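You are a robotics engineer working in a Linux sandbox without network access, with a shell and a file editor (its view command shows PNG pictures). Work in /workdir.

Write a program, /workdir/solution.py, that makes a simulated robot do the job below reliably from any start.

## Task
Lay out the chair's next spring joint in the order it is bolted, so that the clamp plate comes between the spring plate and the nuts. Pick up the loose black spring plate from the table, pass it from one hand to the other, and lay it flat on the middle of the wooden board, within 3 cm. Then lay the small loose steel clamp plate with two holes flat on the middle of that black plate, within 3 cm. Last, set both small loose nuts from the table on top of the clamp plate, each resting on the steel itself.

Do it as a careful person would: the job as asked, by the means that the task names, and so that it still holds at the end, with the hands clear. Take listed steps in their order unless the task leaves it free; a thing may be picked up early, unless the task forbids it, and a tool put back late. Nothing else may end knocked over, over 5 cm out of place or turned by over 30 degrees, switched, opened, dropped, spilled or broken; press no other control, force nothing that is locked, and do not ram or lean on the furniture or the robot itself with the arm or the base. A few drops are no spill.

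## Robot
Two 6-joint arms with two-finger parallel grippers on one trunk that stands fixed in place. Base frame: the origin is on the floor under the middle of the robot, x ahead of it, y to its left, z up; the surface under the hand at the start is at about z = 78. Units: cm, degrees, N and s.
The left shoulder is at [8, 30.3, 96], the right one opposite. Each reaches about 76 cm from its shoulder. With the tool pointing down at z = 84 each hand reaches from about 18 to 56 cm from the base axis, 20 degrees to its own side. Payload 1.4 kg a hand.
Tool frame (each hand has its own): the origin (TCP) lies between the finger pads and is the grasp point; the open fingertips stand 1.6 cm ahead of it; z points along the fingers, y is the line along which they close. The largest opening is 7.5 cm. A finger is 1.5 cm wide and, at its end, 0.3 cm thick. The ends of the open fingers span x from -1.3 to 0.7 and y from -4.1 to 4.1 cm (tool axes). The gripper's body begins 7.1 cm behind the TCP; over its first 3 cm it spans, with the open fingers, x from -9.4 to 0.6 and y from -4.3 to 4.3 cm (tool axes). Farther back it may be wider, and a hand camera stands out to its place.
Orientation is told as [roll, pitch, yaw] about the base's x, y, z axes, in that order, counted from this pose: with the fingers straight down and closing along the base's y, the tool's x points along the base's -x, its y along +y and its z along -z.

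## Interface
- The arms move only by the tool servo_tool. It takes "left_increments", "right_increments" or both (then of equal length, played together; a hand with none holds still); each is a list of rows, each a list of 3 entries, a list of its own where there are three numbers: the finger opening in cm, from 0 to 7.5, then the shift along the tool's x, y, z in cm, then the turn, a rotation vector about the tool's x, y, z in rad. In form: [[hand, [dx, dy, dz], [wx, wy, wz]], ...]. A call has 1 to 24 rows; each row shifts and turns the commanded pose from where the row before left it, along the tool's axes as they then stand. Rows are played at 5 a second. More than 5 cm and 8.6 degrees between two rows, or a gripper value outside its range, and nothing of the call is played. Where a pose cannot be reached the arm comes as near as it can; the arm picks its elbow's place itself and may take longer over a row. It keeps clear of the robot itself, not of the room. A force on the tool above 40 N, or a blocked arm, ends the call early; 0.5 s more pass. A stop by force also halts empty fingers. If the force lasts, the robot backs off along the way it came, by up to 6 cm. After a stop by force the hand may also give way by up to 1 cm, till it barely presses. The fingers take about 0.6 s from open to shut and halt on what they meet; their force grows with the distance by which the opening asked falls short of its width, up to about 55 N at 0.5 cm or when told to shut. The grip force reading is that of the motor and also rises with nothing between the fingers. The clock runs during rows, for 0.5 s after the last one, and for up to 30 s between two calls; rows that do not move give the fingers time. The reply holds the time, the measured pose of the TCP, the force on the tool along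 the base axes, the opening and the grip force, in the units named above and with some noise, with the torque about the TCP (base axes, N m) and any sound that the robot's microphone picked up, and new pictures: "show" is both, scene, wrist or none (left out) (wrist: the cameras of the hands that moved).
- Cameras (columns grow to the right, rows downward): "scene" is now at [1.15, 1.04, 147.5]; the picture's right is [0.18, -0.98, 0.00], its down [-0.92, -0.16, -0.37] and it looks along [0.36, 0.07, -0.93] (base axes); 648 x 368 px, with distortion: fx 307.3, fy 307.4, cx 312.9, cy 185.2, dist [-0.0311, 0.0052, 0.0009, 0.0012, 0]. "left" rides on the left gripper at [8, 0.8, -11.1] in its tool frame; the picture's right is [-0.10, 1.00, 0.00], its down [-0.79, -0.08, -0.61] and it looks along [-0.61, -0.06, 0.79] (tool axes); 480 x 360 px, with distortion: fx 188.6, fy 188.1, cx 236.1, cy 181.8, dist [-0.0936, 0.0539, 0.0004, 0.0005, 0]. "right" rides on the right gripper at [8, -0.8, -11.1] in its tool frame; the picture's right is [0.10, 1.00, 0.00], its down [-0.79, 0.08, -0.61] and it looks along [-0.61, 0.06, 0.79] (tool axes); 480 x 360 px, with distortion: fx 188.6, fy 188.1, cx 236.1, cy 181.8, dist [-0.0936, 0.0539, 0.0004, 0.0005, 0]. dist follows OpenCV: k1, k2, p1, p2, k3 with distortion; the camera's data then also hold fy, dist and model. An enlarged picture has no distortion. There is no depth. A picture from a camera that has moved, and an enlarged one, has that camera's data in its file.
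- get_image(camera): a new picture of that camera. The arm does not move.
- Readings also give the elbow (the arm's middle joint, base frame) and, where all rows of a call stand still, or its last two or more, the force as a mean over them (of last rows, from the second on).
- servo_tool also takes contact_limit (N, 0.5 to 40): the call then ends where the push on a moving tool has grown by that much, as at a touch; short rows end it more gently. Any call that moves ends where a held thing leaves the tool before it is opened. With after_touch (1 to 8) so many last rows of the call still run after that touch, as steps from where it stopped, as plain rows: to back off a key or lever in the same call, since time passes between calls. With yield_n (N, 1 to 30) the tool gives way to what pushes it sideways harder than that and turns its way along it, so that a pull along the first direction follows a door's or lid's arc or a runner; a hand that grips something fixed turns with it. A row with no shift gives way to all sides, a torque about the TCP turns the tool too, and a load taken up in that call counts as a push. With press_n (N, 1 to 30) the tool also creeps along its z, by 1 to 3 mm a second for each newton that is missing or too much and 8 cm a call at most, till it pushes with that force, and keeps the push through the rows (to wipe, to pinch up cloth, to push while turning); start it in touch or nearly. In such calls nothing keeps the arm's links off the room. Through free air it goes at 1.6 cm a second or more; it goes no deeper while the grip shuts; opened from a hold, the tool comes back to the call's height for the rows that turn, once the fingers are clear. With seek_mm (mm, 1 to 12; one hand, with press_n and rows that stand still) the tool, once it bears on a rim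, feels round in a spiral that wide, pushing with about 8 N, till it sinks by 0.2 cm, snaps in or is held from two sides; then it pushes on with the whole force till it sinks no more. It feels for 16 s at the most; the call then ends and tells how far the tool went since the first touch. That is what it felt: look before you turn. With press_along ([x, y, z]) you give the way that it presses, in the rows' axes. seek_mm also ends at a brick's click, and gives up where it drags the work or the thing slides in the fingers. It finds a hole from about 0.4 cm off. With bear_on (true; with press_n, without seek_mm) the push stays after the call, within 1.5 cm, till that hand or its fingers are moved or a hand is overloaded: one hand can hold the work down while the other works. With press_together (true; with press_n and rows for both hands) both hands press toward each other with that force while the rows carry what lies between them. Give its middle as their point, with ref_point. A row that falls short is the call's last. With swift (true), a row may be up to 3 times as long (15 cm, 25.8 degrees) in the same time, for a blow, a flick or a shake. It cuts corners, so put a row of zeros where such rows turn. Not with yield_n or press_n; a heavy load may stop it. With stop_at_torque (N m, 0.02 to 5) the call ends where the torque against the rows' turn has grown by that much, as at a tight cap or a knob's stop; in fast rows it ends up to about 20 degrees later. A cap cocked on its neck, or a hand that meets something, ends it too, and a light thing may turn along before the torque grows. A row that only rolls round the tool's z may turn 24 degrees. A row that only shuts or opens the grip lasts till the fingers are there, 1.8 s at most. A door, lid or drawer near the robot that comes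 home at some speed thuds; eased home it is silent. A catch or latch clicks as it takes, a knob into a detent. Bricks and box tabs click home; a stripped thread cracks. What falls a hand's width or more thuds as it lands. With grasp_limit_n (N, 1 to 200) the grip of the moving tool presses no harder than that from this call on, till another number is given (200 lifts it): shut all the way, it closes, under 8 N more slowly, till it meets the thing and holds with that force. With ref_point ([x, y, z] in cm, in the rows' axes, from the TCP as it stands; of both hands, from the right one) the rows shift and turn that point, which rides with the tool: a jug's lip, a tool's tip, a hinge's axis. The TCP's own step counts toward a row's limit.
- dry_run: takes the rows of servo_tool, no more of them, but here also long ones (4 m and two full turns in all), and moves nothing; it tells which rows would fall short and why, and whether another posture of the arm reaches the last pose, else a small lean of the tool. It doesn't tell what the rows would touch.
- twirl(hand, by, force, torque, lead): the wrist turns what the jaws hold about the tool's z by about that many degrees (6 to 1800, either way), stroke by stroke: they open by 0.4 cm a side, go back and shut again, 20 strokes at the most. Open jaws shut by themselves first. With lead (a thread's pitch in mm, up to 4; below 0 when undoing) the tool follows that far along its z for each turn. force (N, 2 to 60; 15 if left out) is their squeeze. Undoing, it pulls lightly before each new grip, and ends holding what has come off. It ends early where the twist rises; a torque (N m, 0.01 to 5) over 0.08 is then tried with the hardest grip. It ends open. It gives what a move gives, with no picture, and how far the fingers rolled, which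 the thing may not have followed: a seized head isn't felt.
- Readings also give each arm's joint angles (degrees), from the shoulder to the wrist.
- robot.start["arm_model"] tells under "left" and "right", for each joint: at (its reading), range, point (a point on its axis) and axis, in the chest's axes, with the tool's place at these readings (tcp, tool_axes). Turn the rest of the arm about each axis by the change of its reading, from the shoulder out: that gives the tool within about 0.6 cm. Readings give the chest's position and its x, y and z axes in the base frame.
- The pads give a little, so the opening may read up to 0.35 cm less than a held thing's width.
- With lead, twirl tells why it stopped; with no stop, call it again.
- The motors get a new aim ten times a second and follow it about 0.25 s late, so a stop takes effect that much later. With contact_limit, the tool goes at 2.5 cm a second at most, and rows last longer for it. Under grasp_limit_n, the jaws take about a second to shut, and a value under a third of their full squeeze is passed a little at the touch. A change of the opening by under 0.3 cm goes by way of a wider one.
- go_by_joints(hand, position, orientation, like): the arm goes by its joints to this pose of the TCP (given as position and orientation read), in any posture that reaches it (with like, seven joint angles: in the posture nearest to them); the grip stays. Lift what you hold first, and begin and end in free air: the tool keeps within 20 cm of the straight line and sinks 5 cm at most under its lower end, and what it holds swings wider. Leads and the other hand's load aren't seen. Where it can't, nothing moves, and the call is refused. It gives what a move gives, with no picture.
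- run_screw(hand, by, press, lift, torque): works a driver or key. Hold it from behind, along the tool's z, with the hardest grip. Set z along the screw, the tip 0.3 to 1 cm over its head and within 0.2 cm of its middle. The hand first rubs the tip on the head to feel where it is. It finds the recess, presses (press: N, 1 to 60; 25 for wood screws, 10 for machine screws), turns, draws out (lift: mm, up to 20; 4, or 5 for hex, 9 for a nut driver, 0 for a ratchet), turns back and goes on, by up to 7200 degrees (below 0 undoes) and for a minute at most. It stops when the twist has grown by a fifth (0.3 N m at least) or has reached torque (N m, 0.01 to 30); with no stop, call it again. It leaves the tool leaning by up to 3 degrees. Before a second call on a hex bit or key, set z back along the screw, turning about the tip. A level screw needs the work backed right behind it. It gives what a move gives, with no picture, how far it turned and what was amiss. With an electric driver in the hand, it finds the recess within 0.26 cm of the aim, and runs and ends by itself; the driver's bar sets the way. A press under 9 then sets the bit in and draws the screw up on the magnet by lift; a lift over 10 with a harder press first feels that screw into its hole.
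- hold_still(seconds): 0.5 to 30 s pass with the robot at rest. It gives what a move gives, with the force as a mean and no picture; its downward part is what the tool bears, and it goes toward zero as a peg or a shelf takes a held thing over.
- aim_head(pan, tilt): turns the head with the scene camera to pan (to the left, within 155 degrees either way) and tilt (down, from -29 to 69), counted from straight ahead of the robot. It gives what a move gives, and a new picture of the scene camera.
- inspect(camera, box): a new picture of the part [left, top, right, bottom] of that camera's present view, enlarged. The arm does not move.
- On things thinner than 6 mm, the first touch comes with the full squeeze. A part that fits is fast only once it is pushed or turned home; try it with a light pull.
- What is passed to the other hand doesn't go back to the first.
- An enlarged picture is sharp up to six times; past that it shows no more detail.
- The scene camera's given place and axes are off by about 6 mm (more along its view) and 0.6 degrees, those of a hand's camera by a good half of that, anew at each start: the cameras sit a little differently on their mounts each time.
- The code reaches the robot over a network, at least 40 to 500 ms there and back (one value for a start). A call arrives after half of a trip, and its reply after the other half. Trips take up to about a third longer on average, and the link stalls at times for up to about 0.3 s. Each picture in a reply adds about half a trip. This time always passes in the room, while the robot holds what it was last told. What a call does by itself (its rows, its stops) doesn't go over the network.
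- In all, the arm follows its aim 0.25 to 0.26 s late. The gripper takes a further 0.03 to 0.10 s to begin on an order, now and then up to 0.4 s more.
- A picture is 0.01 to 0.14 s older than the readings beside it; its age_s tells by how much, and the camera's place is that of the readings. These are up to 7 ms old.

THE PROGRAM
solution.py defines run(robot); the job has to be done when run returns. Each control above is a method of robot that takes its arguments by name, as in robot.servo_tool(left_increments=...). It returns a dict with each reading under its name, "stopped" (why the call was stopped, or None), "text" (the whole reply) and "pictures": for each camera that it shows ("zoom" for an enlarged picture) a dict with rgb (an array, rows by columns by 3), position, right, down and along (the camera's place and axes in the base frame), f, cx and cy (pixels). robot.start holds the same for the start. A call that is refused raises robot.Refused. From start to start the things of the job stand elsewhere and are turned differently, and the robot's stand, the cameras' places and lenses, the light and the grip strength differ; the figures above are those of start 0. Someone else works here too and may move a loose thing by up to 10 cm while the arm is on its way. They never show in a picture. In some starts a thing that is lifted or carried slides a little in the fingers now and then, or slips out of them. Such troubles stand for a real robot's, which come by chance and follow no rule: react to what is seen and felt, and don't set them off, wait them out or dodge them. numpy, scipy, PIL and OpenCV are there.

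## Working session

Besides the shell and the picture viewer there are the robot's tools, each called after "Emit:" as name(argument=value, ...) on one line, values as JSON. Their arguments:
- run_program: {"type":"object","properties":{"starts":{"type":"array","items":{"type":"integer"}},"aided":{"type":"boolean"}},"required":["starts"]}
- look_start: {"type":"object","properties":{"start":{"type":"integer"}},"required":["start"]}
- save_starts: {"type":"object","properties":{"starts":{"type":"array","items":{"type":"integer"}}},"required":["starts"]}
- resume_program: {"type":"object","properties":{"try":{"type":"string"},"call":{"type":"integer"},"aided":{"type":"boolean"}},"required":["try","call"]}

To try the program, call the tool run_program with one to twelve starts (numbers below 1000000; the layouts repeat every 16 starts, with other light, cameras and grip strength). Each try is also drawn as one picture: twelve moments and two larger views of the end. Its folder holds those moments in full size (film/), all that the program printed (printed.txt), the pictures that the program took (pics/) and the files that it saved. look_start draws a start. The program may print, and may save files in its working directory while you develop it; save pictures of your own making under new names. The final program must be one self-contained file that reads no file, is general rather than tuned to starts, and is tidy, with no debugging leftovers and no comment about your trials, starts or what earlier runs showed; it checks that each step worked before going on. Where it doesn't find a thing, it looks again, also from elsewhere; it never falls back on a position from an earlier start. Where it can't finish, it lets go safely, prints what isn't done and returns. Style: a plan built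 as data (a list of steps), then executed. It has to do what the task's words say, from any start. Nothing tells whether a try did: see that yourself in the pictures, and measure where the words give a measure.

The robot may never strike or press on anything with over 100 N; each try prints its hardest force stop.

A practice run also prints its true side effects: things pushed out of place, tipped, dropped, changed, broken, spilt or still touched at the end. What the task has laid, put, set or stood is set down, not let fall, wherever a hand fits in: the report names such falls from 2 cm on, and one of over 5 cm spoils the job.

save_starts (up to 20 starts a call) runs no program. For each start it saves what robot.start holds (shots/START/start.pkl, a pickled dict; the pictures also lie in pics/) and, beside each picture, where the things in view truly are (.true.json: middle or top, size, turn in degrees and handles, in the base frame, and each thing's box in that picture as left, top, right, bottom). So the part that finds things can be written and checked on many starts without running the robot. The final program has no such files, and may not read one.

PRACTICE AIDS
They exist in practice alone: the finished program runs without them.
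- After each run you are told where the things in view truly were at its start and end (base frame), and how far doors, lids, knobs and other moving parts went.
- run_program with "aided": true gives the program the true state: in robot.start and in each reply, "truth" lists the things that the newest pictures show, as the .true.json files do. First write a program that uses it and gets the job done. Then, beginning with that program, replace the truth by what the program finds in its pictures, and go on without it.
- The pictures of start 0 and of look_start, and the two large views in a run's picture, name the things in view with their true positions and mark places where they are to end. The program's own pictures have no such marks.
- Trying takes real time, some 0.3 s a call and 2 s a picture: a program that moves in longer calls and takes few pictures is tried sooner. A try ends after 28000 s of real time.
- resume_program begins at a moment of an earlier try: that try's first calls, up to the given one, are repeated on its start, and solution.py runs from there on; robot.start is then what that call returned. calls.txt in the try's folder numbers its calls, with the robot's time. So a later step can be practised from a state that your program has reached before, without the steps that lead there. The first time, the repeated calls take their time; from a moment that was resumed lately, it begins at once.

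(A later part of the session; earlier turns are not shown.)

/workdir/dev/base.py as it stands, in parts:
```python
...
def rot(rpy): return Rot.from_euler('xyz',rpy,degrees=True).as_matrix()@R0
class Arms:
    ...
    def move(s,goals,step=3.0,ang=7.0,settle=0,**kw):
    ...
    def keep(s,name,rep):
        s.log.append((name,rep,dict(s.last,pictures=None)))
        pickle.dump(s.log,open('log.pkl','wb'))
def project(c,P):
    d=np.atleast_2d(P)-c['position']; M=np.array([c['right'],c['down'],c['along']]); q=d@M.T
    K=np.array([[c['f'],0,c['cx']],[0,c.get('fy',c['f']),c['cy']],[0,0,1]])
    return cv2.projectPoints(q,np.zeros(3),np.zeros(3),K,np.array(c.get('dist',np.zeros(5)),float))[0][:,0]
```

```bash
cd /workdir; ls -R runs/002_start0; cut -c1-330 runs/002_start0/printed.txt | head -60; cat runs/002_start0/calls.txt | cut -c1-150
```

```text
runs/002_start0:
calls.txt
film
film.png
log.pkl
pics
printed.txt
solution.py

runs/002_start0/film:
00_0s.png
01_0s.png
02_5s.png
03_5s.png
04_5s.png
05_10s.png
06_10s.png
07_19s.png
08_19s.png
09_19s.png
10_19s.png
11_19s.png

runs/002_start0/pics:
000_left.json
000_left.png
000_right.json
000_right.png
000_scene.json
000_scene.png
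002_scene.json
002_scene.png
003_zoom.json
003_zoom.png
004_zoom.json
004_zoom.png
005_zoom.json
005_zoom.png
006_left.json
006_left.png
007_zoom.json
007_zoom.png
008_left.json
008_left.png
009_zoom.json
009_zoom.png
010_left.json
010_left.png
012_zoom.json
012_zoom.png
013_left.json
013_left.png
014_zoom.json
014_zoom.png
016_right.json
016_right.png
016_scene.json
016_scene.png
017_zoom.json
017_zoom.png
018_zoom.json
018_zoom.png
[{'name': 'new spring plate', 'centre': [36.9, -15.1, 78.3], 'size': [12.3, 5.9, 0.6], 'yaw': 0.0, 'tilt': 0, 'foot_top_z': [78.0, 78.6]}, {'name': 'backing board', 'top': [40.0, 9.0, 79.8], 'size': [18.0, 10.0], 'yaw': -90.0}, {'name': 'loose clamp plate', 'centre': [31.3, 21.2, 78.2], 'size': [2.4, 5.8, 0.4], 'yaw': 0.0, 'tilt
left cmd [28. 42. 96.] read [28.12, 42.05, 95.99] [0.3, 0.5, -0.1] F [4.7, 0.8, 0.0] w 7.5 0.1 None t 3.4
right cmd [ 28. -42.  96.] read [27.86, -42.1, 96.01] [-0.7, 0.1, -0.1] F [-4.3, 2.1, -2.2] w 7.5 0.1 None t 3.4
time: 3.4
left_position: [28.12, 42.05, 95.99]
left_orientation: [0.3, 0.5, -0.1]
left_wrist_force: [4.7, 0.8, 0.0]
left_torque: [0.05, 0.01, 0.05]
left_gripper_width: 7.5
left_gripper_force: 0.1
left_joint angles: [-24.2, 4.7, 0.0, 104.4, 71.3, 90.5, -24.2]
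left_elbow: [9.94, 31.78, 122.5]
right_position: [27.86, -42.1, 96.01]
right_orientation: [-0.7, 0.1, -0.1]
right_wrist_force: [-4.3, 2.1, -2.2]
right_torque: [-0.13, -0.05, -0.01]
right_gripper_width: 7.5
right_gripper_force: 0.1
right_joint angles: [-24.3, 3.8, 0.0, 105.3, 70.8, 90.7, -24.3]
right_elbow: [9.42, -31.64, 122.24]
left joints allow a turn about the tool's z of: [90.0, -150.0]
right joints allow a turn about the tool's z of: [150.0, -90.0]
chest position: [0.01, -0.01, 96.0]
chest axes: [[1.0, 0.0, 0.0], [0.0, 1.0, 0.0], [0.0, 0.0, 1.0]]
head pan, tilt: [10.2, 68.5]
time: 4.5
left_position: [28.12, 42.05, 95.99]
left_orientation: [0.3, 0.5, 0.0]
left_wrist_force: [3.5, 0.8, 1.0]
left_torque: [0.03, 0.02, 0.05]
left_gripper_width: 7.5
left_gripper_force: 0.0
left_joint angles: [-24.2, 4.7, 0.0, 104.4, 71.3, 90.5, -24.2]
left_elbow: [9.94, 31.78, 122.5]
right_position: [27.88, -42.12, 96.01]
right_orientation: [-0.7, 0.1, -0.1]
right_wrist_force: [-2.6, 1.3, -1.1]
right_torque: [-0.07, 0.0, -0.01]
right_gripper_width: 7.5
right_gripper_force: 0.1
right_joint angles: [-24.4, 3.8, 0.0, 105.3, 70.7, 90.7, -24.2]
right_elbow: [9.42, -31.64, 122.24]
chest position: [0.01, -0.01, 96.0]
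chest axes: [[1.0, 0.0, 0.0], [0.0, 1.0, 0.0], [0.0, 0.0, 1.0]]
head pan, tilt: [0.1, 60.0]
[{'name': 'new spring plate', 'centre': [36.9, -15.1, 78.3], 'size': [12.3, 5.9, 0.6], 'yaw': 0.0, 'tilt': 0, 'foot_top_z': [78.0, 78.6]}, {'name': 'backing board', 'top': [40.0, 9.0, 79.8], 'size': [18.0, 10.0], 'yaw': -90.0}, {'name': 'loose clamp plate', 'centre': [31.3, 21.2, 78.2], 'size': [2.4, 5.8, 0.4], 'yaw': 0.0, 'tilt
4.62 times; it has an f, cx and cy of its own {'position': array([2.3600e+00, 1.0000e-02, 1.4844e+02]), 'right': array([ 9.e-04, -1.e+00,  0.e+00]), 'down': array([-8.661e-01, -8.000e-04, -4.999e-01]), 'along': array([ 4.999e-01,  4.000e-04, -8.661e-01]), 'f': 1419.1, 'cx': 742.1, 'cy': 108.0, 'age_s': 0.017, 'rgb': (372, 648, 3
[{'name': 'new spring plate', 'centre': [36.9, -15.1, 78.3], 'size': [12.3, 5.9, 0.6], 'yaw': 0.0, 'tilt': 0, 'foot_top_z': [78.0, 78.6]}, {'name': 'backing board', 'top': [40.0, 9.0, 79.8], 'size': [18.0, 10.0], 'yaw': -90.0}, {'name': 'loose clamp plate', 'centre': [31.3, 21.2, 78.2], 'size': [2.4, 5.8, 0.4], 'yaw': 0.0, 'tilt
4.63 times; it has an f, cx and cy of its own {'position': array([2.3600e+00, 1.0000e-02, 1.4844e+02]), 'right': array([ 8.e-04, -1.e+00,  0.e+00]), 'down': array([-8.661e-01, -7.000e-04, -4.999e-01]), 'along': array([ 4.999e-01,  4.000e-04, -8.661e-01]), 'f': 1423.7, 'cx': 486.5, 'cy': 149.9, 'age_s': 0.03, 'rgb': (372, 648, 3)
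[{'name': 'new spring plate', 'centre': [36.9, -15.1, 78.3], 'size': [12.3, 5.9, 0.6], 'yaw': 0.0, 'tilt': 0, 'foot_top_z': [78.0, 78.6]}, {'name': 'backing board', 'top': [40.0, 9.0, 79.8], 'size': [18.0, 10.0], 'yaw': -90.0}, {'name': 'loose clamp plate', 'centre': [31.3, 21.2, 78.2], 'size': [2.4, 5.8, 0.4], 'yaw': 0.0, 'tilt
4.63 times; it has an f, cx and cy of its own {'position': array([2.3600e+00, 1.0000e-02, 1.4844e+02]), 'right': array([ 8.e-04, -1.e+00,  0.e+00]), 'down': array([-8.661e-01, -7.000e-04, -4.999e-01]), 'along': array([ 4.999e-01,  4.000e-04, -8.661e-01]), 'f': 1423.7, 'cx': 54.1, 'cy': 94.1, 'age_s': 0.033, 'rgb': (372, 648, 3)}
[{'name': 'new spring plate', 'centre': [36.9, -15.1, 78.3], 'size': [12.3, 5.9, 0.6], 'yaw': 0.0, 'tilt': 0, 'foot_top_z': [78.0, 78.6]}, {'name': 'backing board', 'top': [40.0, 9.0, 79.8], 'size': [18.0, 10.0], 'yaw': -90.0}, {'name': 'loose clamp plate', 'centre': [31.3, 21.2, 78.2], 'size': [2.4, 5.8, 0.4], 'yaw': 0.0, 'tilt
left cmd [36. 24. 86.] read [35.75, 24.12, 86.19] [-0.2, 0.2, -0.1] F [-5.2, 1.8, 0.2] w 7.5 0.0 None t 6.9
[{'name': 'new spring plate', 'centre': [36.9, -15.1, 78.3], 'size': [12.3, 5.9, 0.6], 'yaw': 0.0, 'tilt': 0, 'foot_top_z': [78.0, 78.6]}, {'name': 'backing board', 'top': [40.0, 9.0, 79.8], 'size': [18.0, 10.0], 'yaw': -90.0}, {'name': 'loose clamp plate', 'centre': [31.3, 21.2, 78.2], 'size': [2.4, 5.8, 0.4], 'yaw': 0.0, 'tilt
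2.29 times; it has an f, cx and cy of its own {'position': array([27.63, 24.91, 97.26]), 'right': array([ 0.0977,  0.9953, -0.0027]), 'down': array([ 0.7893, -0.0759,  0.6094]), 'along': array([ 0.6063, -0.0617, -0.7929]), 'f': 432.1, 'cx': 230.9, 'cy': 291.9, 'age_s': 0.028, 'rgb': (358, 480, 3)}
[{'name': 'new spring plate', 'centre': [36.9, -15.1, 78.3], 'size': [12.3, 5.9, 0.6], 'yaw': 0.0, 'tilt': 0, 'foot_top_z': [78.0, 78.6]}, {'name': 'backing board', 'top': [40.0, 9.0, 79.8], 'size': [18.0, 10.0], 'yaw': -90.0}, {'name': 'loose clamp plate', 'centre': [31.3, 21.2, 78.2], 'size': [2.4, 5.8, 0.4], 'yaw': 0.0, 'tilt
left cmd [36. 24. 86.] read [35.75, 24.11, 86.19] [-0.2, 0.2, -0.1] F [-3.6, 1.2, -0.3] w 4.98 0.1 None t 8.4
left cmd [36. 24. 86.] read [35.76, 24.11, 86.19] [-0.3, 0.2, -0.1] F [-2.9, 1.1, -0.4] w 2.48 0.1 None t 9.9
left cmd [36. 24. 86.] read [35.77, 24.11, 86.2] [-0.3, 0.2, -0.1] F [-4.1, 1.5, -0.2] w 0.0 42.9 None t 11.3
left cmd [ 36.  20. 100.] read [35.9, 20.32, 97.6] [-75.2, -1.3, -0.1] F [-3.9, -2.9, -0.6] w 7.46 0.2 None t 14.4
1 3.4 s servo_tool
2 4.5 s aim_head
3 4.6 s inspect
4 4.7 s inspect
5 4.8 s inspect
6 6.9 s servo_tool
7 7.0 s inspect
8 8.4 s servo_tool
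9 8.5 s inspect
10 9.9 s servo_tool
11 9.9 s inspect
12 11.3 s servo_tool
13 11.4 s inspect
14 14.4 s servo_tool
15 18.5 s servo_tool
16 18.6 s inspect
17 18.7 s inspect
```

View /workdir/runs/002_start0/film.png

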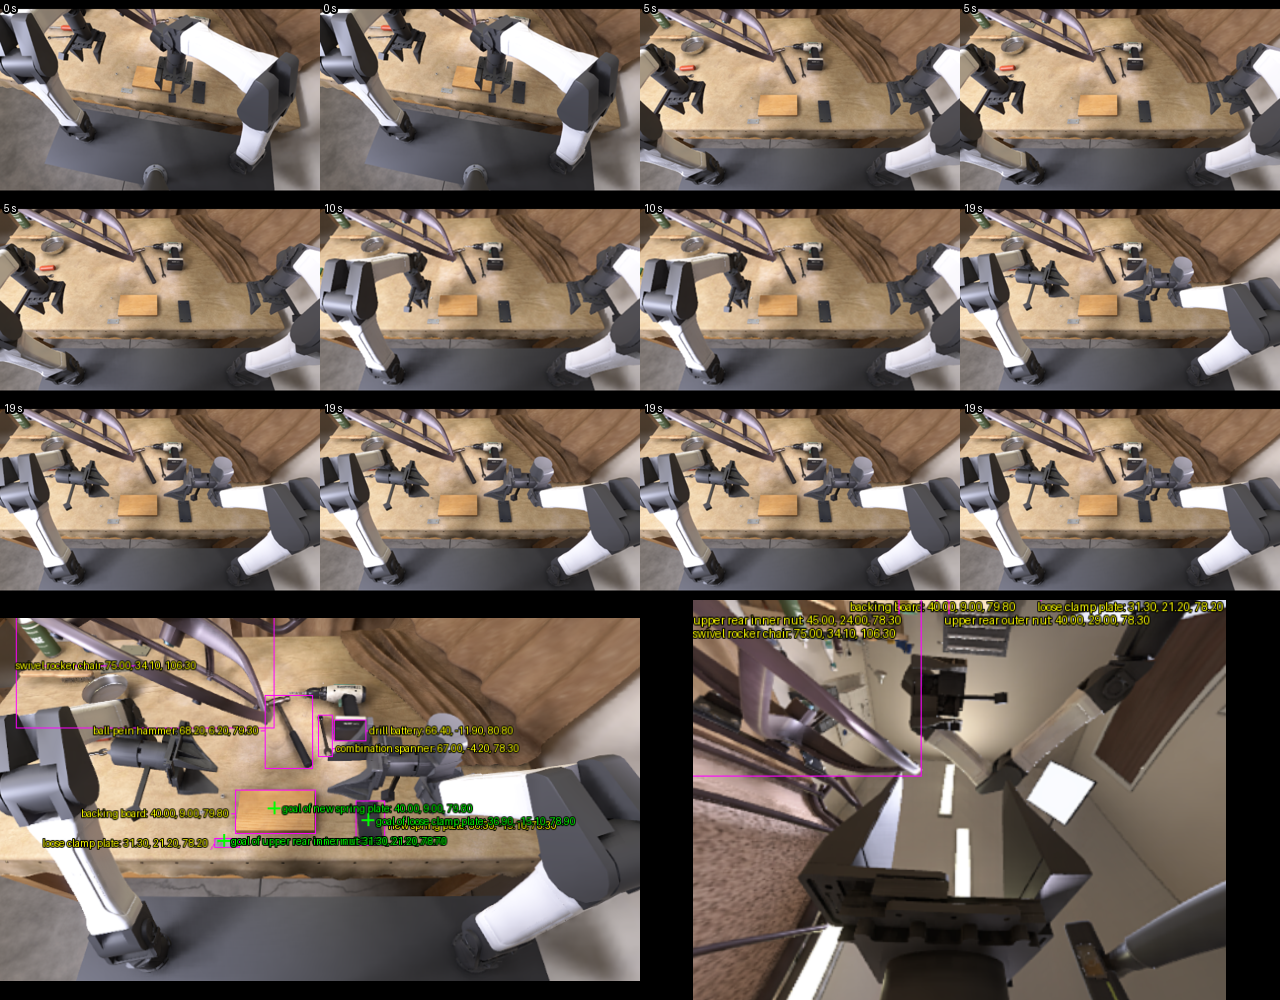

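```bash
cd /workdir; cat > dev/mont.py <<'E'
import sys,cv2,numpy as np
def mont(files,cols,out='/tmp/m.png',w=None,label=True):
    ims=[cv2.imread(f) if isinstance(f,str) else f for f in files]
    if w: ims=[cv2.resize(i,(w,int(i.shape[0]*w/i.shape[1])),interpolation=cv2.INTER_AREA) for i in ims]
    H=max(i.shape[0] for i in ims);W=max(i.shape[1] for i in ims)
    rows=-(-len(ims)//cols); M=np.zeros((rows*H,cols*W,3),np.uint8)
    for k,i in enumerate(ims):
        r,c=divmod(k,cols); M[r*H:r*H+i.shape[0],c*W:c*W+i.shape[1]]=i
        if label and isinstance(files[k],str): cv2.putText(M,'/'.join(files[k].split('/')[-3::2])[:-4],(c*W+3,r*H+12),0,0.4,(0,255,255),1)
    cv2.imwrite(out,M)
if __name__=='__main__':
    mont(sys.argv[3:],int(sys.argv[1]),w=int(sys.argv[2]) or None)
E
p=runs/002_start0/pics; python dev/mont.py 2 0 $p/00[2345]_*.png $p/01[78]_zoom.png; cp /tmp/m.png /tmp/m1.png; python dev/mont.py 3 0 $p/006_left.png $p/007*png $p/009*png $p/012*png $p/013*png $p/014*png
```

```text
(no output)
```

View /tmp/m1.png

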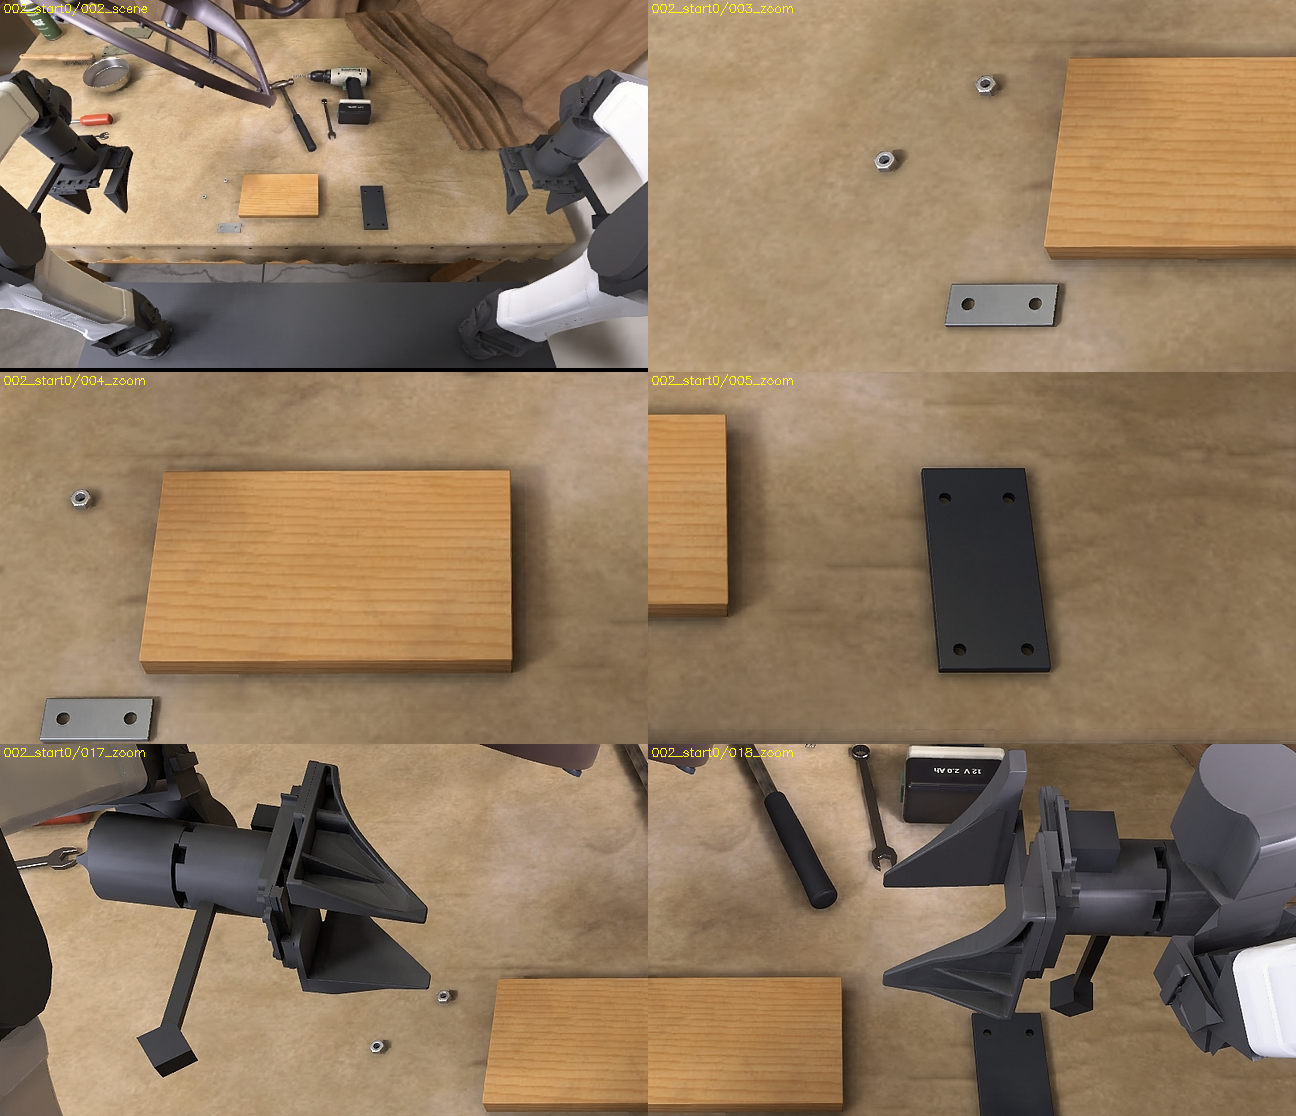

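View /tmp/m.png

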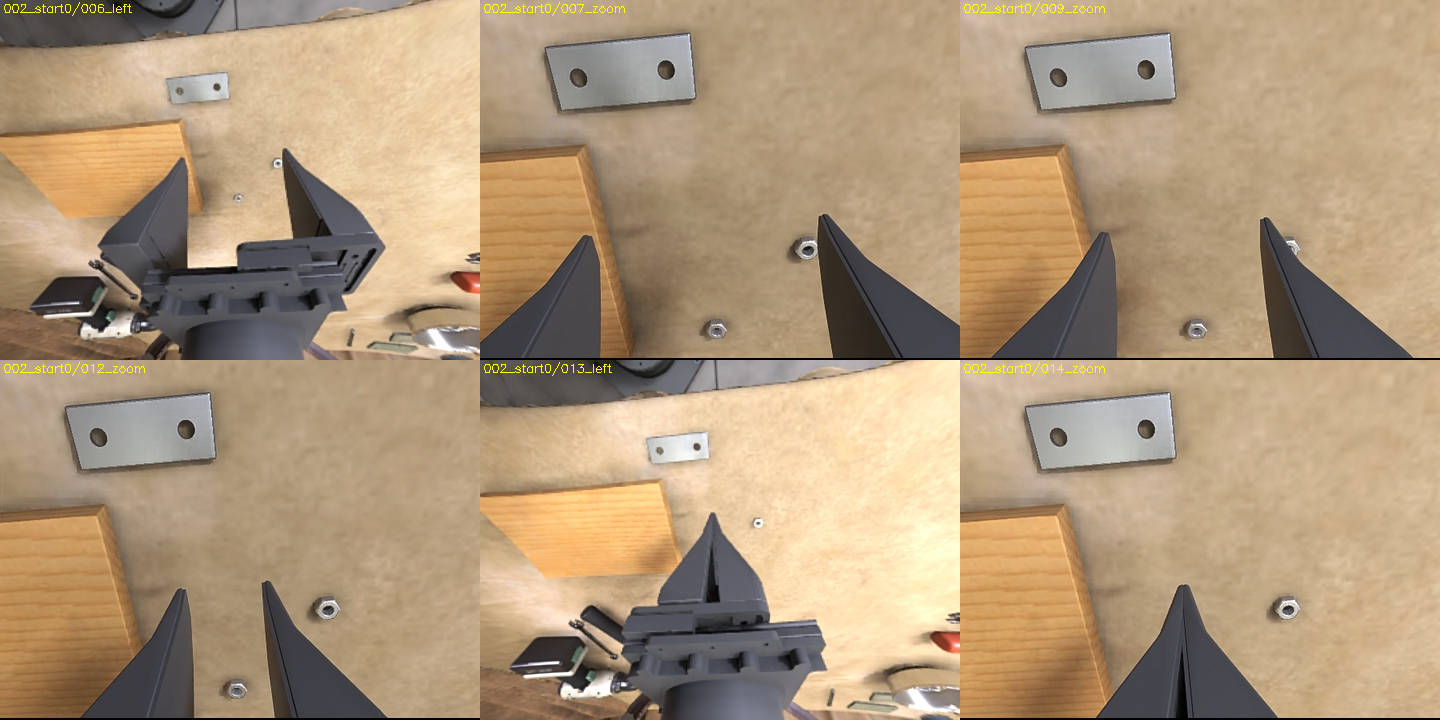

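```bash
cd /workdir
cat > dev/kin.py <<'E'
import numpy as np,pickle
from scipy.spatial.transform import Rotation as Rot
from scipy.optimize import least_squares
from base import rot
S=pickle.load(open('/workdir/shots/0/start.pkl','rb'))
def fk(h,q,S=S,pts=False):
    m=S['arm_model'][h]; R=np.eye(3); t=np.zeros(3); P=[]
    for a,p,d in zip(m['axis'],m['point'],np.radians(np.array(q)-m['at'])):
        p=np.array(p); P.append(R@p+t+[0,0,96]); r=Rot.from_rotvec(np.array(a)*d).as_matrix()
        t=t+R@(p-r@p); R=R@r
    out=R@m['tcp']+t+[0,0,96],R@np.array(m['tool_axes']).T
    return out+(np.array(P),) if pts else out
def ik(h,p,R):
    m=S['arm_model'][h]; idx=[0,1,3,4,5,6]; rg=np.array(m['range'])[idx]
    def full(x): q=np.zeros(7); q[idx]=x; return q
    def f(x):
        a,b=fk(h,full(x)); return np.r_[a-p,20*Rot.from_matrix(b@R.T).as_rotvec()]
    r=least_squares(f,[0,40,90,50,90,0],bounds=(rg[:,0],rg[:,1]))
    return full(r.x),np.linalg.norm(r.fun)
E
cat > /tmp/a.py <<'E'
import sys; sys.path.insert(0,'/workdir/dev')
from kin import *
np.set_printoptions(precision=1,suppress=True,linewidth=150)
def T(h,p,rpy):
    q,e=ik(h,np.array(p),rot(rpy)); print(h,p,rpy,q,round(e,2),'J4,J5 pts',fk(h,q,pts=True)[2][4:6].ravel())
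for p in ([31.5,-25,79.5],[44,-37,79.5],[33,-15,79.5],[42,-20,79.5],[25,-30,79.5],[54,-45,79.5]): T('right',p,[0,-40,0])
for x in (33,40,50):
    T('right',[x,-4,84],[0,-40,90]); T('left',[x,4,84],[0,-40,-90]);T('right',[x,5,84],[0,-40,90]); T('left',[x,13,81],[0,-40,-90])
print()
for p in ([31,21,79.5],[43,18,79.5],[55,14,79.5],[55,14,85],[50,-1,82],[50,-1,88],[40,9,82],[62,14,80]):
    for rpy in ([0,0,0],[0,0,-90],[0,0,-30],[0,-15,-30]): T('left',p,rpy)
E
python /tmp/a.py; python - <<'E'
import cv2,numpy as np
a=cv2.imread('/workdir/runs/002_start0/pics/002_scene.png')[:200,:400]; b=cv2.imread('/workdir/shots/9/pics/000_scene.png')[:200,:400]
cv2.imwrite('/tmp/m.png',cv2.resize(np.vstack([a,b]),None,fx=2.5,fy=2.5,interpolation=cv2.INTER_CUBIC))
E
```

```text
right [31.5, -25, 79.5] [0, -40, 0] [ 15.4  -1.9   0.  164.4 -21.5  99.8  11.9] 0.0 J4,J5 pts [ 19.7 -26.2 100.8  27.1 -24.2  97.6]
right [44, -37, 79.5] [0, -40, 0] [-12.8  20.6   0.  135.3 -15.2  81.8  -9.9] 0.0 J4,J5 pts [ 32.1 -35.9 100.8  39.7 -37.7  97.6]
right [33, -15, 79.5] [0, -40, 0] [ 37.3   9.5   0.  149.8 -13.  112.9  30.3] 0.0 J4,J5 pts [ 22.4 -17.5 101.2  28.3 -13.   97.3]
right [42, -20, 79.5] [0, -40, 0] [ 19.2  18.9   0.  137.7 -15.  102.2  15. ] 0.0 J4,J5 pts [ 30.3 -21.5 100.9  37.6 -19.   97.5]
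right [25, -30, 79.5] [0, -40, 0] [  0.  -24.8   0.  175.   -7.9  90.    0. ] 1.07 J4,J5 pts [ 14.3 -30.  101.7  22.  -30.   98.2]
right [54, -45, 79.5] [0, -40, 0] [-20.2  39.6   0.  101.9   0.3  77.2 -15.8] 0.0 J4,J5 pts [ 42.4 -43.4 100.9  49.6 -46.1  97.5]
right [33, -4, 84] [0, -40, 90] [ 34.7  16.3   0.  124.2  14.   58.1 -47.9] 0.0 J4,J5 pts [ 30.4 -13.1 106.2  35.9  -9.3 101.3]
left [33, 4, 84] [0, -40, -90] [ 34.7  16.3   0.  124.2  14.   58.1 -47.9] 0.0 J4,J5 pts [ 30.4  13.1 106.2  35.9   9.3 101.3]
right [33, 5, 84] [0, -40, 90] [ 45.7  26.3   0.  110.5  12.2  63.3 -36.8] 0.0 J4,J5 pts [ 30.3  -5.  105.9  35.4   0.1 101.6]
left [33, 13, 81] [0, -40, -90] [ 19.7  15.    0.  133.8  15.5  52.8 -64.9] 0.0 J4,J5 pts [ 31.1  21.  103.7  36.6  19.   97.6]
right [40, -4, 84] [0, -40, 90] [ 28.8  27.9   0.  106.7  23.5  55.7 -54.3] 0.0 J4,J5 pts [ 37.6 -12.7 106.4  43.2  -9.6 101. ]
left [40, 4, 84] [0, -40, -90] [ 28.8  27.9   0.  106.7  23.5  55.7 -54.3] 0.0 J4,J5 pts [ 37.6  12.6 106.4  43.2   9.6 101. ]
right [40, 5, 84] [0, -40, 90] [ 39.2  36.5   0.   93.3  22.2  60.1 -43.2] 0.0 J4,J5 pts [ 37.3  -4.5 106.1  42.7  -0.1 101.4]
left [40, 13, 81] [0, -40, -90] [ 15.9  27.    0.  115.4  24.7  51.8 -69.6] 0.0 J4,J5 pts [ 38.4  20.8 103.8  43.7  19.3  97.4]
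right [50, -4, 84] [0, -40, 90] [ 23.   47.2   0.   73.5  41.1  53.7 -61. ] 0.0 J4,J5 pts [ 47.9 -12.2 106.6  53.4  -9.9 100.8]
left [50, 4, 84] [0, -40, -90] [ 23.   47.2   0.   73.5  41.1  53.7 -61. ] 0.0 J4,J5 pts [ 47.9  12.2 106.6  53.5   9.8 100.8]
right [50, 5, 84] [0, -40, 90] [ 32.2  56.7   0.   56.5  42.7  57.  -50.6] 0.0 J4,J5 pts [ 47.4  -3.9 106.3  53.   -0.4 101.2]
left [50, 13, 81] [0, -40, -90] [ 12.4  45.6   0.   83.1  41.1  51.1 -74. ] 0.0 J4,J5 pts [ 48.7  20.6 103.8  53.8  19.5  97.3]

left [31, 21, 79.5] [0, 0, 0] [ 17.   22.3   0.  123.5  34.2  90.   17. ] 0.0 J4,J5 pts [ 35.4  21.  103.5  39.2  19.8  96.1]
left [31, 21, 79.5] [0, 0, -90] [ 28.2  18.2   0.  129.7  32.1  90.  -61.8] 0.0 J4,J5 pts [ 31.   16.6 103.5  34.5  14.7  96.1]
left [31, 21, 79.5] [0, 0, -30] [ 21.2  22.6   0.  123.1  34.3  90.   -8.8] 0.0 J4,J5 pts [ 34.8  18.8 103.5  38.5  17.4  96.1]
left [31, 21, 79.5] [0, -15, -30] [ 19.8  11.    0.  138.5  15.7  87.4  -9.9] 0.0 J4,J5 pts [ 29.2  21.7 103.9  34.6  19.7  97.7]
left [43, 18, 79.5] [0, 0, 0] [16.2 44.6  0.  85.7 49.7 90.  16.2] 0.0 J4,J5 pts [ 47.4  18.  103.5  51.2  16.9  96.1]
left [43, 18, 79.5] [0, 0, -90] [ 23.9  39.4   0.   95.   45.6  90.  -66.1] 0.0 J4,J5 pts [ 43.   13.6 103.5  46.6  12.   96.1]
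left [43, 18, 79.5] [0, 0, -30] [ 19.2  44.8   0.   85.3  49.9  90.  -10.8] 0.0 J4,J5 pts [ 46.8  15.8 103.5  50.5  14.5  96.1]
left [43, 18, 79.5] [0, -15, -30] [ 17.9  32.6   0.  105.9  26.8  86.9 -11.6] 0.0 J4,J5 pts [ 41.2  18.6 103.9  46.6  16.8  97.7]
left [55, 14, 79.5] [0, 0, 0] [16.7 81.5  0.  13.8 80.9 90.  16.9] 1.72 J4,J5 pts [ 56.8  14.8 103.6  61.1  13.5  96.5]
left [55, 14, 79.5] [0, 0, -90] [ 22.6  81.6   0.   13.8  84.6  90.  -67.4] 0.0 J4,J5 pts [ 55.    9.6 103.5  58.6   8.1  96.1]
left [55, 14, 79.5] [0, 0, -30] [ 19.   81.5   0.   13.8  80.8  90.  -11.1] 1.79 J4,J5 pts [ 56.2  12.7 103.6  60.4  11.2  96.5]
left [55, 14, 79.5] [0, -15, -30] [ 18.1  60.3   0.   55.3  49.6  86.9 -11.5] 0.0 J4,J5 pts [ 53.2  14.6 103.9  58.6  12.8  97.7]
left [55, 14, 85] [0, 0, 0] [16.6 75.5  0.  13.8 85.5 89.9 16.9] 2.43 J4,J5 pts [ 55.8  15.1 108.9  60.2  13.8 101.9]
left [55, 14, 85] [0, 0, -90] [ 22.6  74.3   0.   16.1  88.   90.1 -67.6] 0.72 J4,J5 pts [ 54.   10.  108.9  57.8   8.4 101.6]
left [55, 14, 85] [0, 0, -30] [ 19.   75.5   0.   13.8  85.3  90.  -11.2] 2.51 J4,J5 pts [ 55.1  13.  108.9  59.5  11.5 101.9]
left [55, 14, 85] [0, -15, -30] [ 18.1  58.1   0.   47.1  60.2  86.9 -11.5] 0.0 J4,J5 pts [ 53.2  14.6 109.4  58.6  12.8 103.2]
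left [50, -1, 82] [0, 0, 0] [32.6 78.9  0.  13.8 80.6 89.9 33.3] 3.08 J4,J5 pts [ 50.4   1.7 105.9  54.4  -0.9  99. ]
left [50, -1, 82] [0, 0, -90] [ 38.9  79.    0.   13.8  82.   90.1 -51.9] 2.43 J4,J5 pts [ 47.   -3.1 105.9  50.6  -6.   98.9]
left [50, -1, 82] [0, 0, -30] [34.8 78.9  0.  13.8 79.5 90.   4.9] 3.56 J4,J5 pts [ 49.2  -0.  106.   53.3  -2.8  99.2]
left [50, -1, 82] [0, -15, -30] [35.2 69.1  0.  32.6 63.4 91.3  5. ] 0.0 J4,J5 pts [ 48.4   0.1 106.4  53.1  -3.2 100.2]
left [50, -1, 88] [0, 0, 0] [32.5 72.5  0.  13.8 85.  89.8 33.4] 4.04 J4,J5 pts [ 49.2   2.5 111.5  53.4  -0.2 104.8]
left [50, -1, 88] [0, 0, -90] [ 38.9  72.5   0.   13.8  86.4  90.3 -52.1] 3.39 J4,J5 pts [ 45.8  -2.2 111.5  49.6  -5.3 104.7]
left [50, -1, 88] [0, 0, -30] [34.7 72.5  0.  13.8 83.9 90.   4.9] 4.53 J4,J5 pts [ 48.1   0.8 111.5  52.3  -2.1 104.9]
left [50, -1, 88] [0, -15, -30] [35.2 71.7  0.  13.8 78.4 91.3  5. ] 0.55 J4,J5 pts [ 47.7   0.6 112.2  52.5  -2.8 106.2]
left [40, 9, 82] [0, 0, 0] [28.7 43.7  0.  81.2 55.2 90.  28.7] 0.0 J4,J5 pts [ 44.4   9.  106.   47.9   7.1  98.6]
left [40, 9, 82] [0, 0, -90] [ 36.8  40.8   0.   86.2  53.   90.  -53.2] 0.0 J4,J5 pts [ 40.    4.6 106.   43.2   2.2  98.6]
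left [40, 9, 82] [0, 0, -30] [31.5 45.   0.  78.8 56.2 90.   1.5] 0.0 J4,J5 pts [ 43.8   6.8 106.   47.2   4.7  98.6]
left [40, 9, 82] [0, -15, -30] [ 31.7  31.7   0.  100.8  32.5  90.4   1.6] 0.0 J4,J5 pts [ 38.3  10.  106.3  43.2   7.  100.2]
left [62, 14, 80] [0, 0, 0] [14.8 81.3  0.  13.8 71.6 90.  15.4] 6.03 J4,J5 pts [ 57.3  16.5 103.8  62.6  15.1  97.5]
left [62, 14, 80] [0, 0, -90] [ 20.1  81.6   0.   13.8  75.6  90.1 -71.5] 4.16 J4,J5 pts [ 55.8  11.8 103.6  60.6  10.   96.9]
left [62, 14, 80] [0, 0, -30] [ 17.   81.3   0.   13.8  71.5  90.  -13.6] 6.05 J4,J5 pts [ 56.7  14.5 103.8  62.   12.9  97.5]
left [62, 14, 80] [0, -15, -30] [ 15.9  81.2   0.   13.8  65.8  86.4 -13.5] 2.12 J4,J5 pts [ 57.   15.4 103.9  62.9  13.7  98.2]
```

View /tmp/m.png

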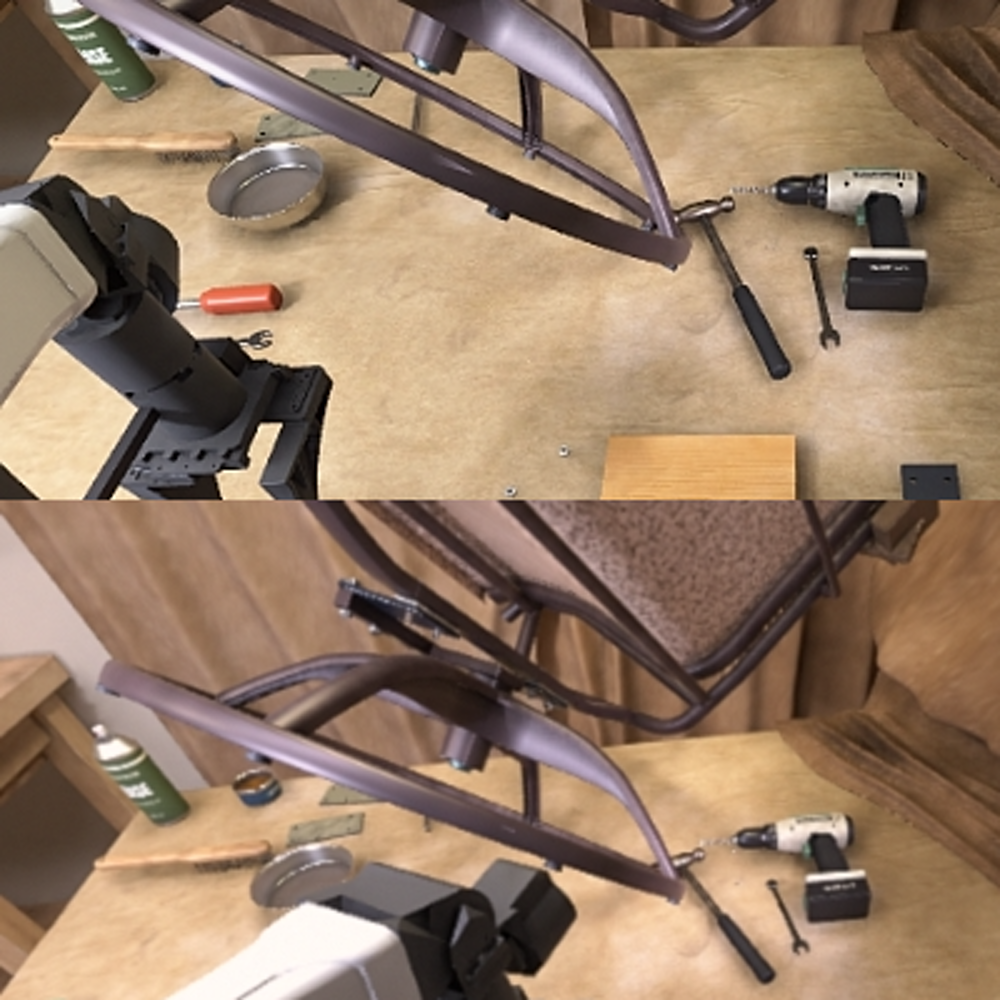

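```bash
cd /workdir; cat >> dev/base.py <<'E'
def ray(c,uv):
    K=np.array([[c['f'],0,c['cx']],[0,c.get('fy',c['f']),c['cy']],[0,0,1]])
    n=cv2.undistortPoints(np.array(uv,float).reshape(-1,1,2),K,np.array(c.get('dist',np.zeros(5)),float))[:,0]
    return np.c_[n,np.ones(len(n))]@np.array([c['right'],c['down'],c['along']])
E
cat > /tmp/a.py <<'E'
import sys,json; sys.path.insert(0,'/workdir/dev')
from base import *
A=json.load(open('/workdir/runs/002_start0/pics/002_scene.json'));B=json.load(open('/workdir/shots/9/pics/000_scene.json'))
for a,b in [((497,213),(553,366)),((676,267),(675,400)),((142,45),(257,256)),((428,65),(462,264))]:
    ra=ray(A,np.array(a)/2.5)[0]; rb=ray(B,np.array(b)/2.5)[0]; pa=np.array(A['position']); pb=np.array(B['position'])+[-5,10,0]
    t=np.linalg.lstsq(np.c_[ra,-rb],pb-pa,rcond=None)[0]; print(pa+t[0]*ra-[40,9,0],pb+t[1]*rb-[40,9,0])
E
python /tmp/a.py
cat dev/base.py > solution.py; cat >> solution.py <<'E'
def run(robot):
    A=Arms(robot)
    A.move({'left':([26,46,96],rot([0,0,0]),None),'right':([24,-48,96],rot([0,0,0]),None)})
    r=robot.aim_head(pan=0,tilt=60); A.keep('head',r)
    T={t['name']:np.array(t.get('centre',t.get('top'))) for t in r['truth']}
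    B=T['backing board']; P=T['new spring plate']; C=T['loose clamp plate']
    c=r['pictures']['scene']
    for y in (28,-3,-34):
        u,v=project(c,[B[0]+3,y,78])[0]
        z=robot.inspect(camera='scene',box=[int(u-108),int(v-61),int(u+108),int(v+61)]); A.keep('map',z)
    def look(h,p,rpy,g=7.5):
        A.move({h:(p,rot(rpy),g)},settle=2)
        A.keep(h,robot.inspect(camera=h,box=[80,20,400,260]))
    look('right',P+[-4,0,10],[0,0,0])
    look('right',P+[-4,0,7],[0,-20,0])
    look('right',P+[-6,0,7],[0,-40,0])
    look('right',P+[-5,0,4],[0,-40,0])
    look('right',P+[-6,0,7],[0,-40,0])
    look('left',C+[0,0,10],[0,-20,-30])
    look('left',C+[0,0,5],[0,-20,-80])
    look('left',B+[0,20,5],[0,-20,-30],3)
    look('left',B+[0,20,2],[0,-20,-30],3)
    look('left',B+[0,20,5],[0,-20,-30],3)
    look('left',B+[0,22,5],[0,-20,-30],3)
    look('left',B+[0,20,5],[0,-20,-30],3)
    look('left',B+[0,18,5],[0,-20,-30],3)
    look('left',B+[0,20,5],[0,-20,-30],3)
    for ax in range(3):
        for d in [.1,.2,.3,.4,.5,.4,.3,.2,.1,0,-.1,-.2,-.3,0]:
            A.move({'left':(B+[0,20,5]+d*np.eye(3)[ax],rot([0,-20,-30]),3)})
    look('left',B+[0,0,6],[0,-20,-30])
    look('left',B+[0,6,6],[0,-40,-90])
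    look('right',B+[0,-6,6],[0,-40,90])
    u,v=project(c,B+[0,0,8])[0]
    z=robot.inspect(camera='scene',box=[int(u-108),int(v-61),int(u+108),int(v+61)]); A.keep('both',z)
    look('left',B+[0,6,6],[0,-40,-90])
    for k in (2,3,4,5,6):
        print(k,robot.dry_run(left_increments=[[7.5,(A.R['left'].T@[0,-k,0]).tolist(),[0,0,0]]])['text'][:200])
    A.move({'left':([33,14,96],rot([0,0,0]),0),'right':([36,-10,96],rot([0,-40,90]),7.5)})
    A.move({'right':([34,2,94],rot([0,-52,90]),7.5)},settle=2)
    A.keep('finger',robot.inspect(camera='right',box=[80,60,400,300]))
    cam=A.log[-1][1]['pictures']['zoom']
    u,v=project(dict(cam,f=188,cx=238,cy=181),A.p['left'])[0]
    A.keep('finger',robot.inspect(camera='right',box=[int(u-40),int(v-30),int(u+40),int(v+30)]))
    print('.'*1500)
E
```

```text
[ 10.9744009   14.30802524 104.91062285] [ 11.52133753  14.55379366 105.65299312]
[26.48869342  3.41811497 82.82037135] [27.32157911  3.86364874 83.71857981]
[ 15.31808753  37.30184866 116.98959284] [ 15.89184246  37.64695829 118.46368268]
[41.34625232 29.87503207 98.6262655 ] [ 42.03446189  30.2836463  100.03631638]
```

Emit:
run_program(starts=[3,8], aided=true)

```text
start 3: the program ran to its end; ended at 86 s after 93 calls; force stops 0; side effects: none; picture: runs/003_start3/film.png
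truly, at the start (base frame, cm): new spring plate middle [42.0, -36.4, 78.3], turned 0.0 degrees; backing board top [45.0, 4.0, 79.8], turned -90.0 degrees; loose clamp plate middle [37.0, 20.5, 78.2], turned 0.0 degrees
truly, at the end (base frame, cm): new spring plate middle [42.0, -36.4, 78.3], turned 0.0 degrees; backing board top [45.0, 4.0, 79.8], turned -90.0 degrees; loose clamp plate middle [37.0, 20.5, 78.2], turned 0.0 degrees; drill battery middle [71.4, -16.9, 80.8], turned 87.0 degrees
truly, parts that move: release button of the drill battery slides from 0 (shut) to 2 (open) mm: -0 at the start, -0 to -0 on the way, -0 at the end; drill chuck turns from 0 (shut) to 360 (open) degrees: -0 at the start, -0 to -0 on the way, -0 at the end; drill trigger slides from 0 (shut) to 8 (open) mm: -0 at the start, -0 to -0 on the way, -0 at the end
[45.03, 24.0, 84.72] [0.4, -19.8, -30.0] F [1.9, 0.8, -0.1] w 3.02 0.0 None t 68.2
left cmd [45.   4.  85.8] read [44.88, 3.99, 86.17] [-0.3, -20.4, -30.2] F [-3.5, 3.3, 0.6] w 7.51 0.1 None t 70.7
left cmd [45.  10.  85.8] read [45.05, 9.99, 86.01] [0.6, -39.9, -90.0] F [-5.1, 0.2, 0.7] w 7.51 0.0 None t 73.8
right cmd [45.  -2.  85.8] read [45.1, -2.21, 86.12] [-0.5, -39.8, 89.8] F [-4.1, -1.6, 0.5] w 7.51 0.0 None t 77.7
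left cmd [45.  10.  85.8] read [45.08, 10.01, 86.01] [0.6, -39.9, -90.0] F [-4.0, 0.1, 0.8] w 7.51 0.1 None t 79.4
2 every row is in reach
3 every row is in reach
4 every row is in reach
5 every row is in reach
6 every row is in reach
left cmd [33. 14. 96.] read [32.96, 14.02, 95.84] [0.0, 0.4, -0.4] F [-1.2, 1.4, -2.6] w 0.0 39.5 None t 83.8
right cmd [ 36. -10.  96.] read [36.36, -9.85, 95.82] [-0.1, -39.6, 89.9] F [6.1, 1.7, 0.6] w 7.51 0.0 None t 83.8
right cmd [34.  2. 94.] read [34.13, 1.93, 94.53] [-0.9, -52.2, 90.7] F [1.3, 0.5, 1.9] w 7.51 0.0 None t 85.9
............................................................................................................................................................................................................................................................................................................................................................................................................................................................................................................................................................................................................................................................................................................................................................................................................................................................................................................................................................................................................................................................................................................................................................................................................................................................................................................................................................................................................................................................................................................................................................

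start 8: the program ran to its end; ended at 82 s after 93 calls; force stops 0; side effects: none; picture: runs/003_start8/film.png
truly, at the start (base frame, cm): new spring plate middle [38.4, -23.5, 78.3], turned 0.0 degrees; backing board top [40.0, 4.0, 79.8], turned -90.0 degrees; loose clamp plate middle [32.8, 21.8, 78.2], turned 0.0 degrees
truly, at the end (base frame, cm): new spring plate middle [38.4, -23.5, 78.3], turned 0.0 degrees; backing board top [40.0, 4.0, 79.8], turned -90.0 degrees; loose clamp plate middle [32.8, 21.8, 78.2], turned 0.0 degrees; drill battery middle [66.4, -16.9, 80.8], turned 87.0 degrees; ball-pein hammer middle [68.2, 1.2, 79.3], turned -158.0 degrees
truly, parts that move: release button of the drill battery slides from 0 (shut) to 2 (open) mm: -0 at the start, -0 to -0 on the way, -0 at the end; drill chuck turns from 0 (shut) to 360 (open) degrees: -0 at the start, -0 to -0 on the way, -0 at the end; drill trigger slides from 0 (shut) to 8 (open) mm: -0 at the start, -0 to -0 on the way, -0 at the end; drill direction switch slides from -4 (shut) to 4 (open) mm: -3.5 at the start, -3.5 to -3.5 on the way, -3.5 at the end
, 23.89, 84.8] [0.1, -20.2, -30.1] F [0.7, 0.3, 0.2] w 3.01 0.1 None t 65.1
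left cmd [40.   4.  85.8] read [39.96, 3.99, 86.14] [-0.3, -20.6, -30.2] F [-1.9, 2.6, -0.5] w 7.51 0.0 None t 67.5
left cmd [40.  10.  85.8] read [40.05, 9.95, 85.94] [0.6, -40.0, -90.1] F [-4.3, 0.4, -0.2] w 7.51 0.1 None t 70.5
right cmd [40.  -2.  85.8] read [40.08, -2.37, 85.98] [-0.7, -39.9, 89.9] F [-3.5, -2.2, 1.1] w 7.5 0.1 None t 74.3
left cmd [40.  10.  85.8] read [40.08, 9.95, 85.95] [0.7, -40.0, -90.1] F [-4.3, 1.2, -0.3] w 7.51 0.1 None t 75.8
2 every row is in reach
3 every row is in reach
4 every row is in reach
5 every row is in reach
6 every row is in reach
left cmd [33. 14. 96.] read [32.97, 14.01, 96.06] [-0.1, -0.3, -0.1] F [-4.3, 3.1, -3.1] w 0.03 42.2 None t 79.9
right cmd [ 36. -10.  96.] read [35.85, -10.03, 95.35] [0.9, -39.2, 89.2] F [-0.4, 0.6, -2.3] w 7.5 0.1 None t 79.9
right cmd [34.  2. 94.] read [34.02, 1.93, 94.61] [-0.7, -52.2, 90.5] F [-0.6, -1.1, 1.6] w 7.5 0.1 None t 81.9
.....................................................................................................................................................................................................................................................................................................................................................................................................................................................................................................................................................................................................................................................................................................................................................................................................................................................................................................................................................................................................................................................................................................................................................................................................................................................................................................................................................................................................................................................................................................................................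.......................
```

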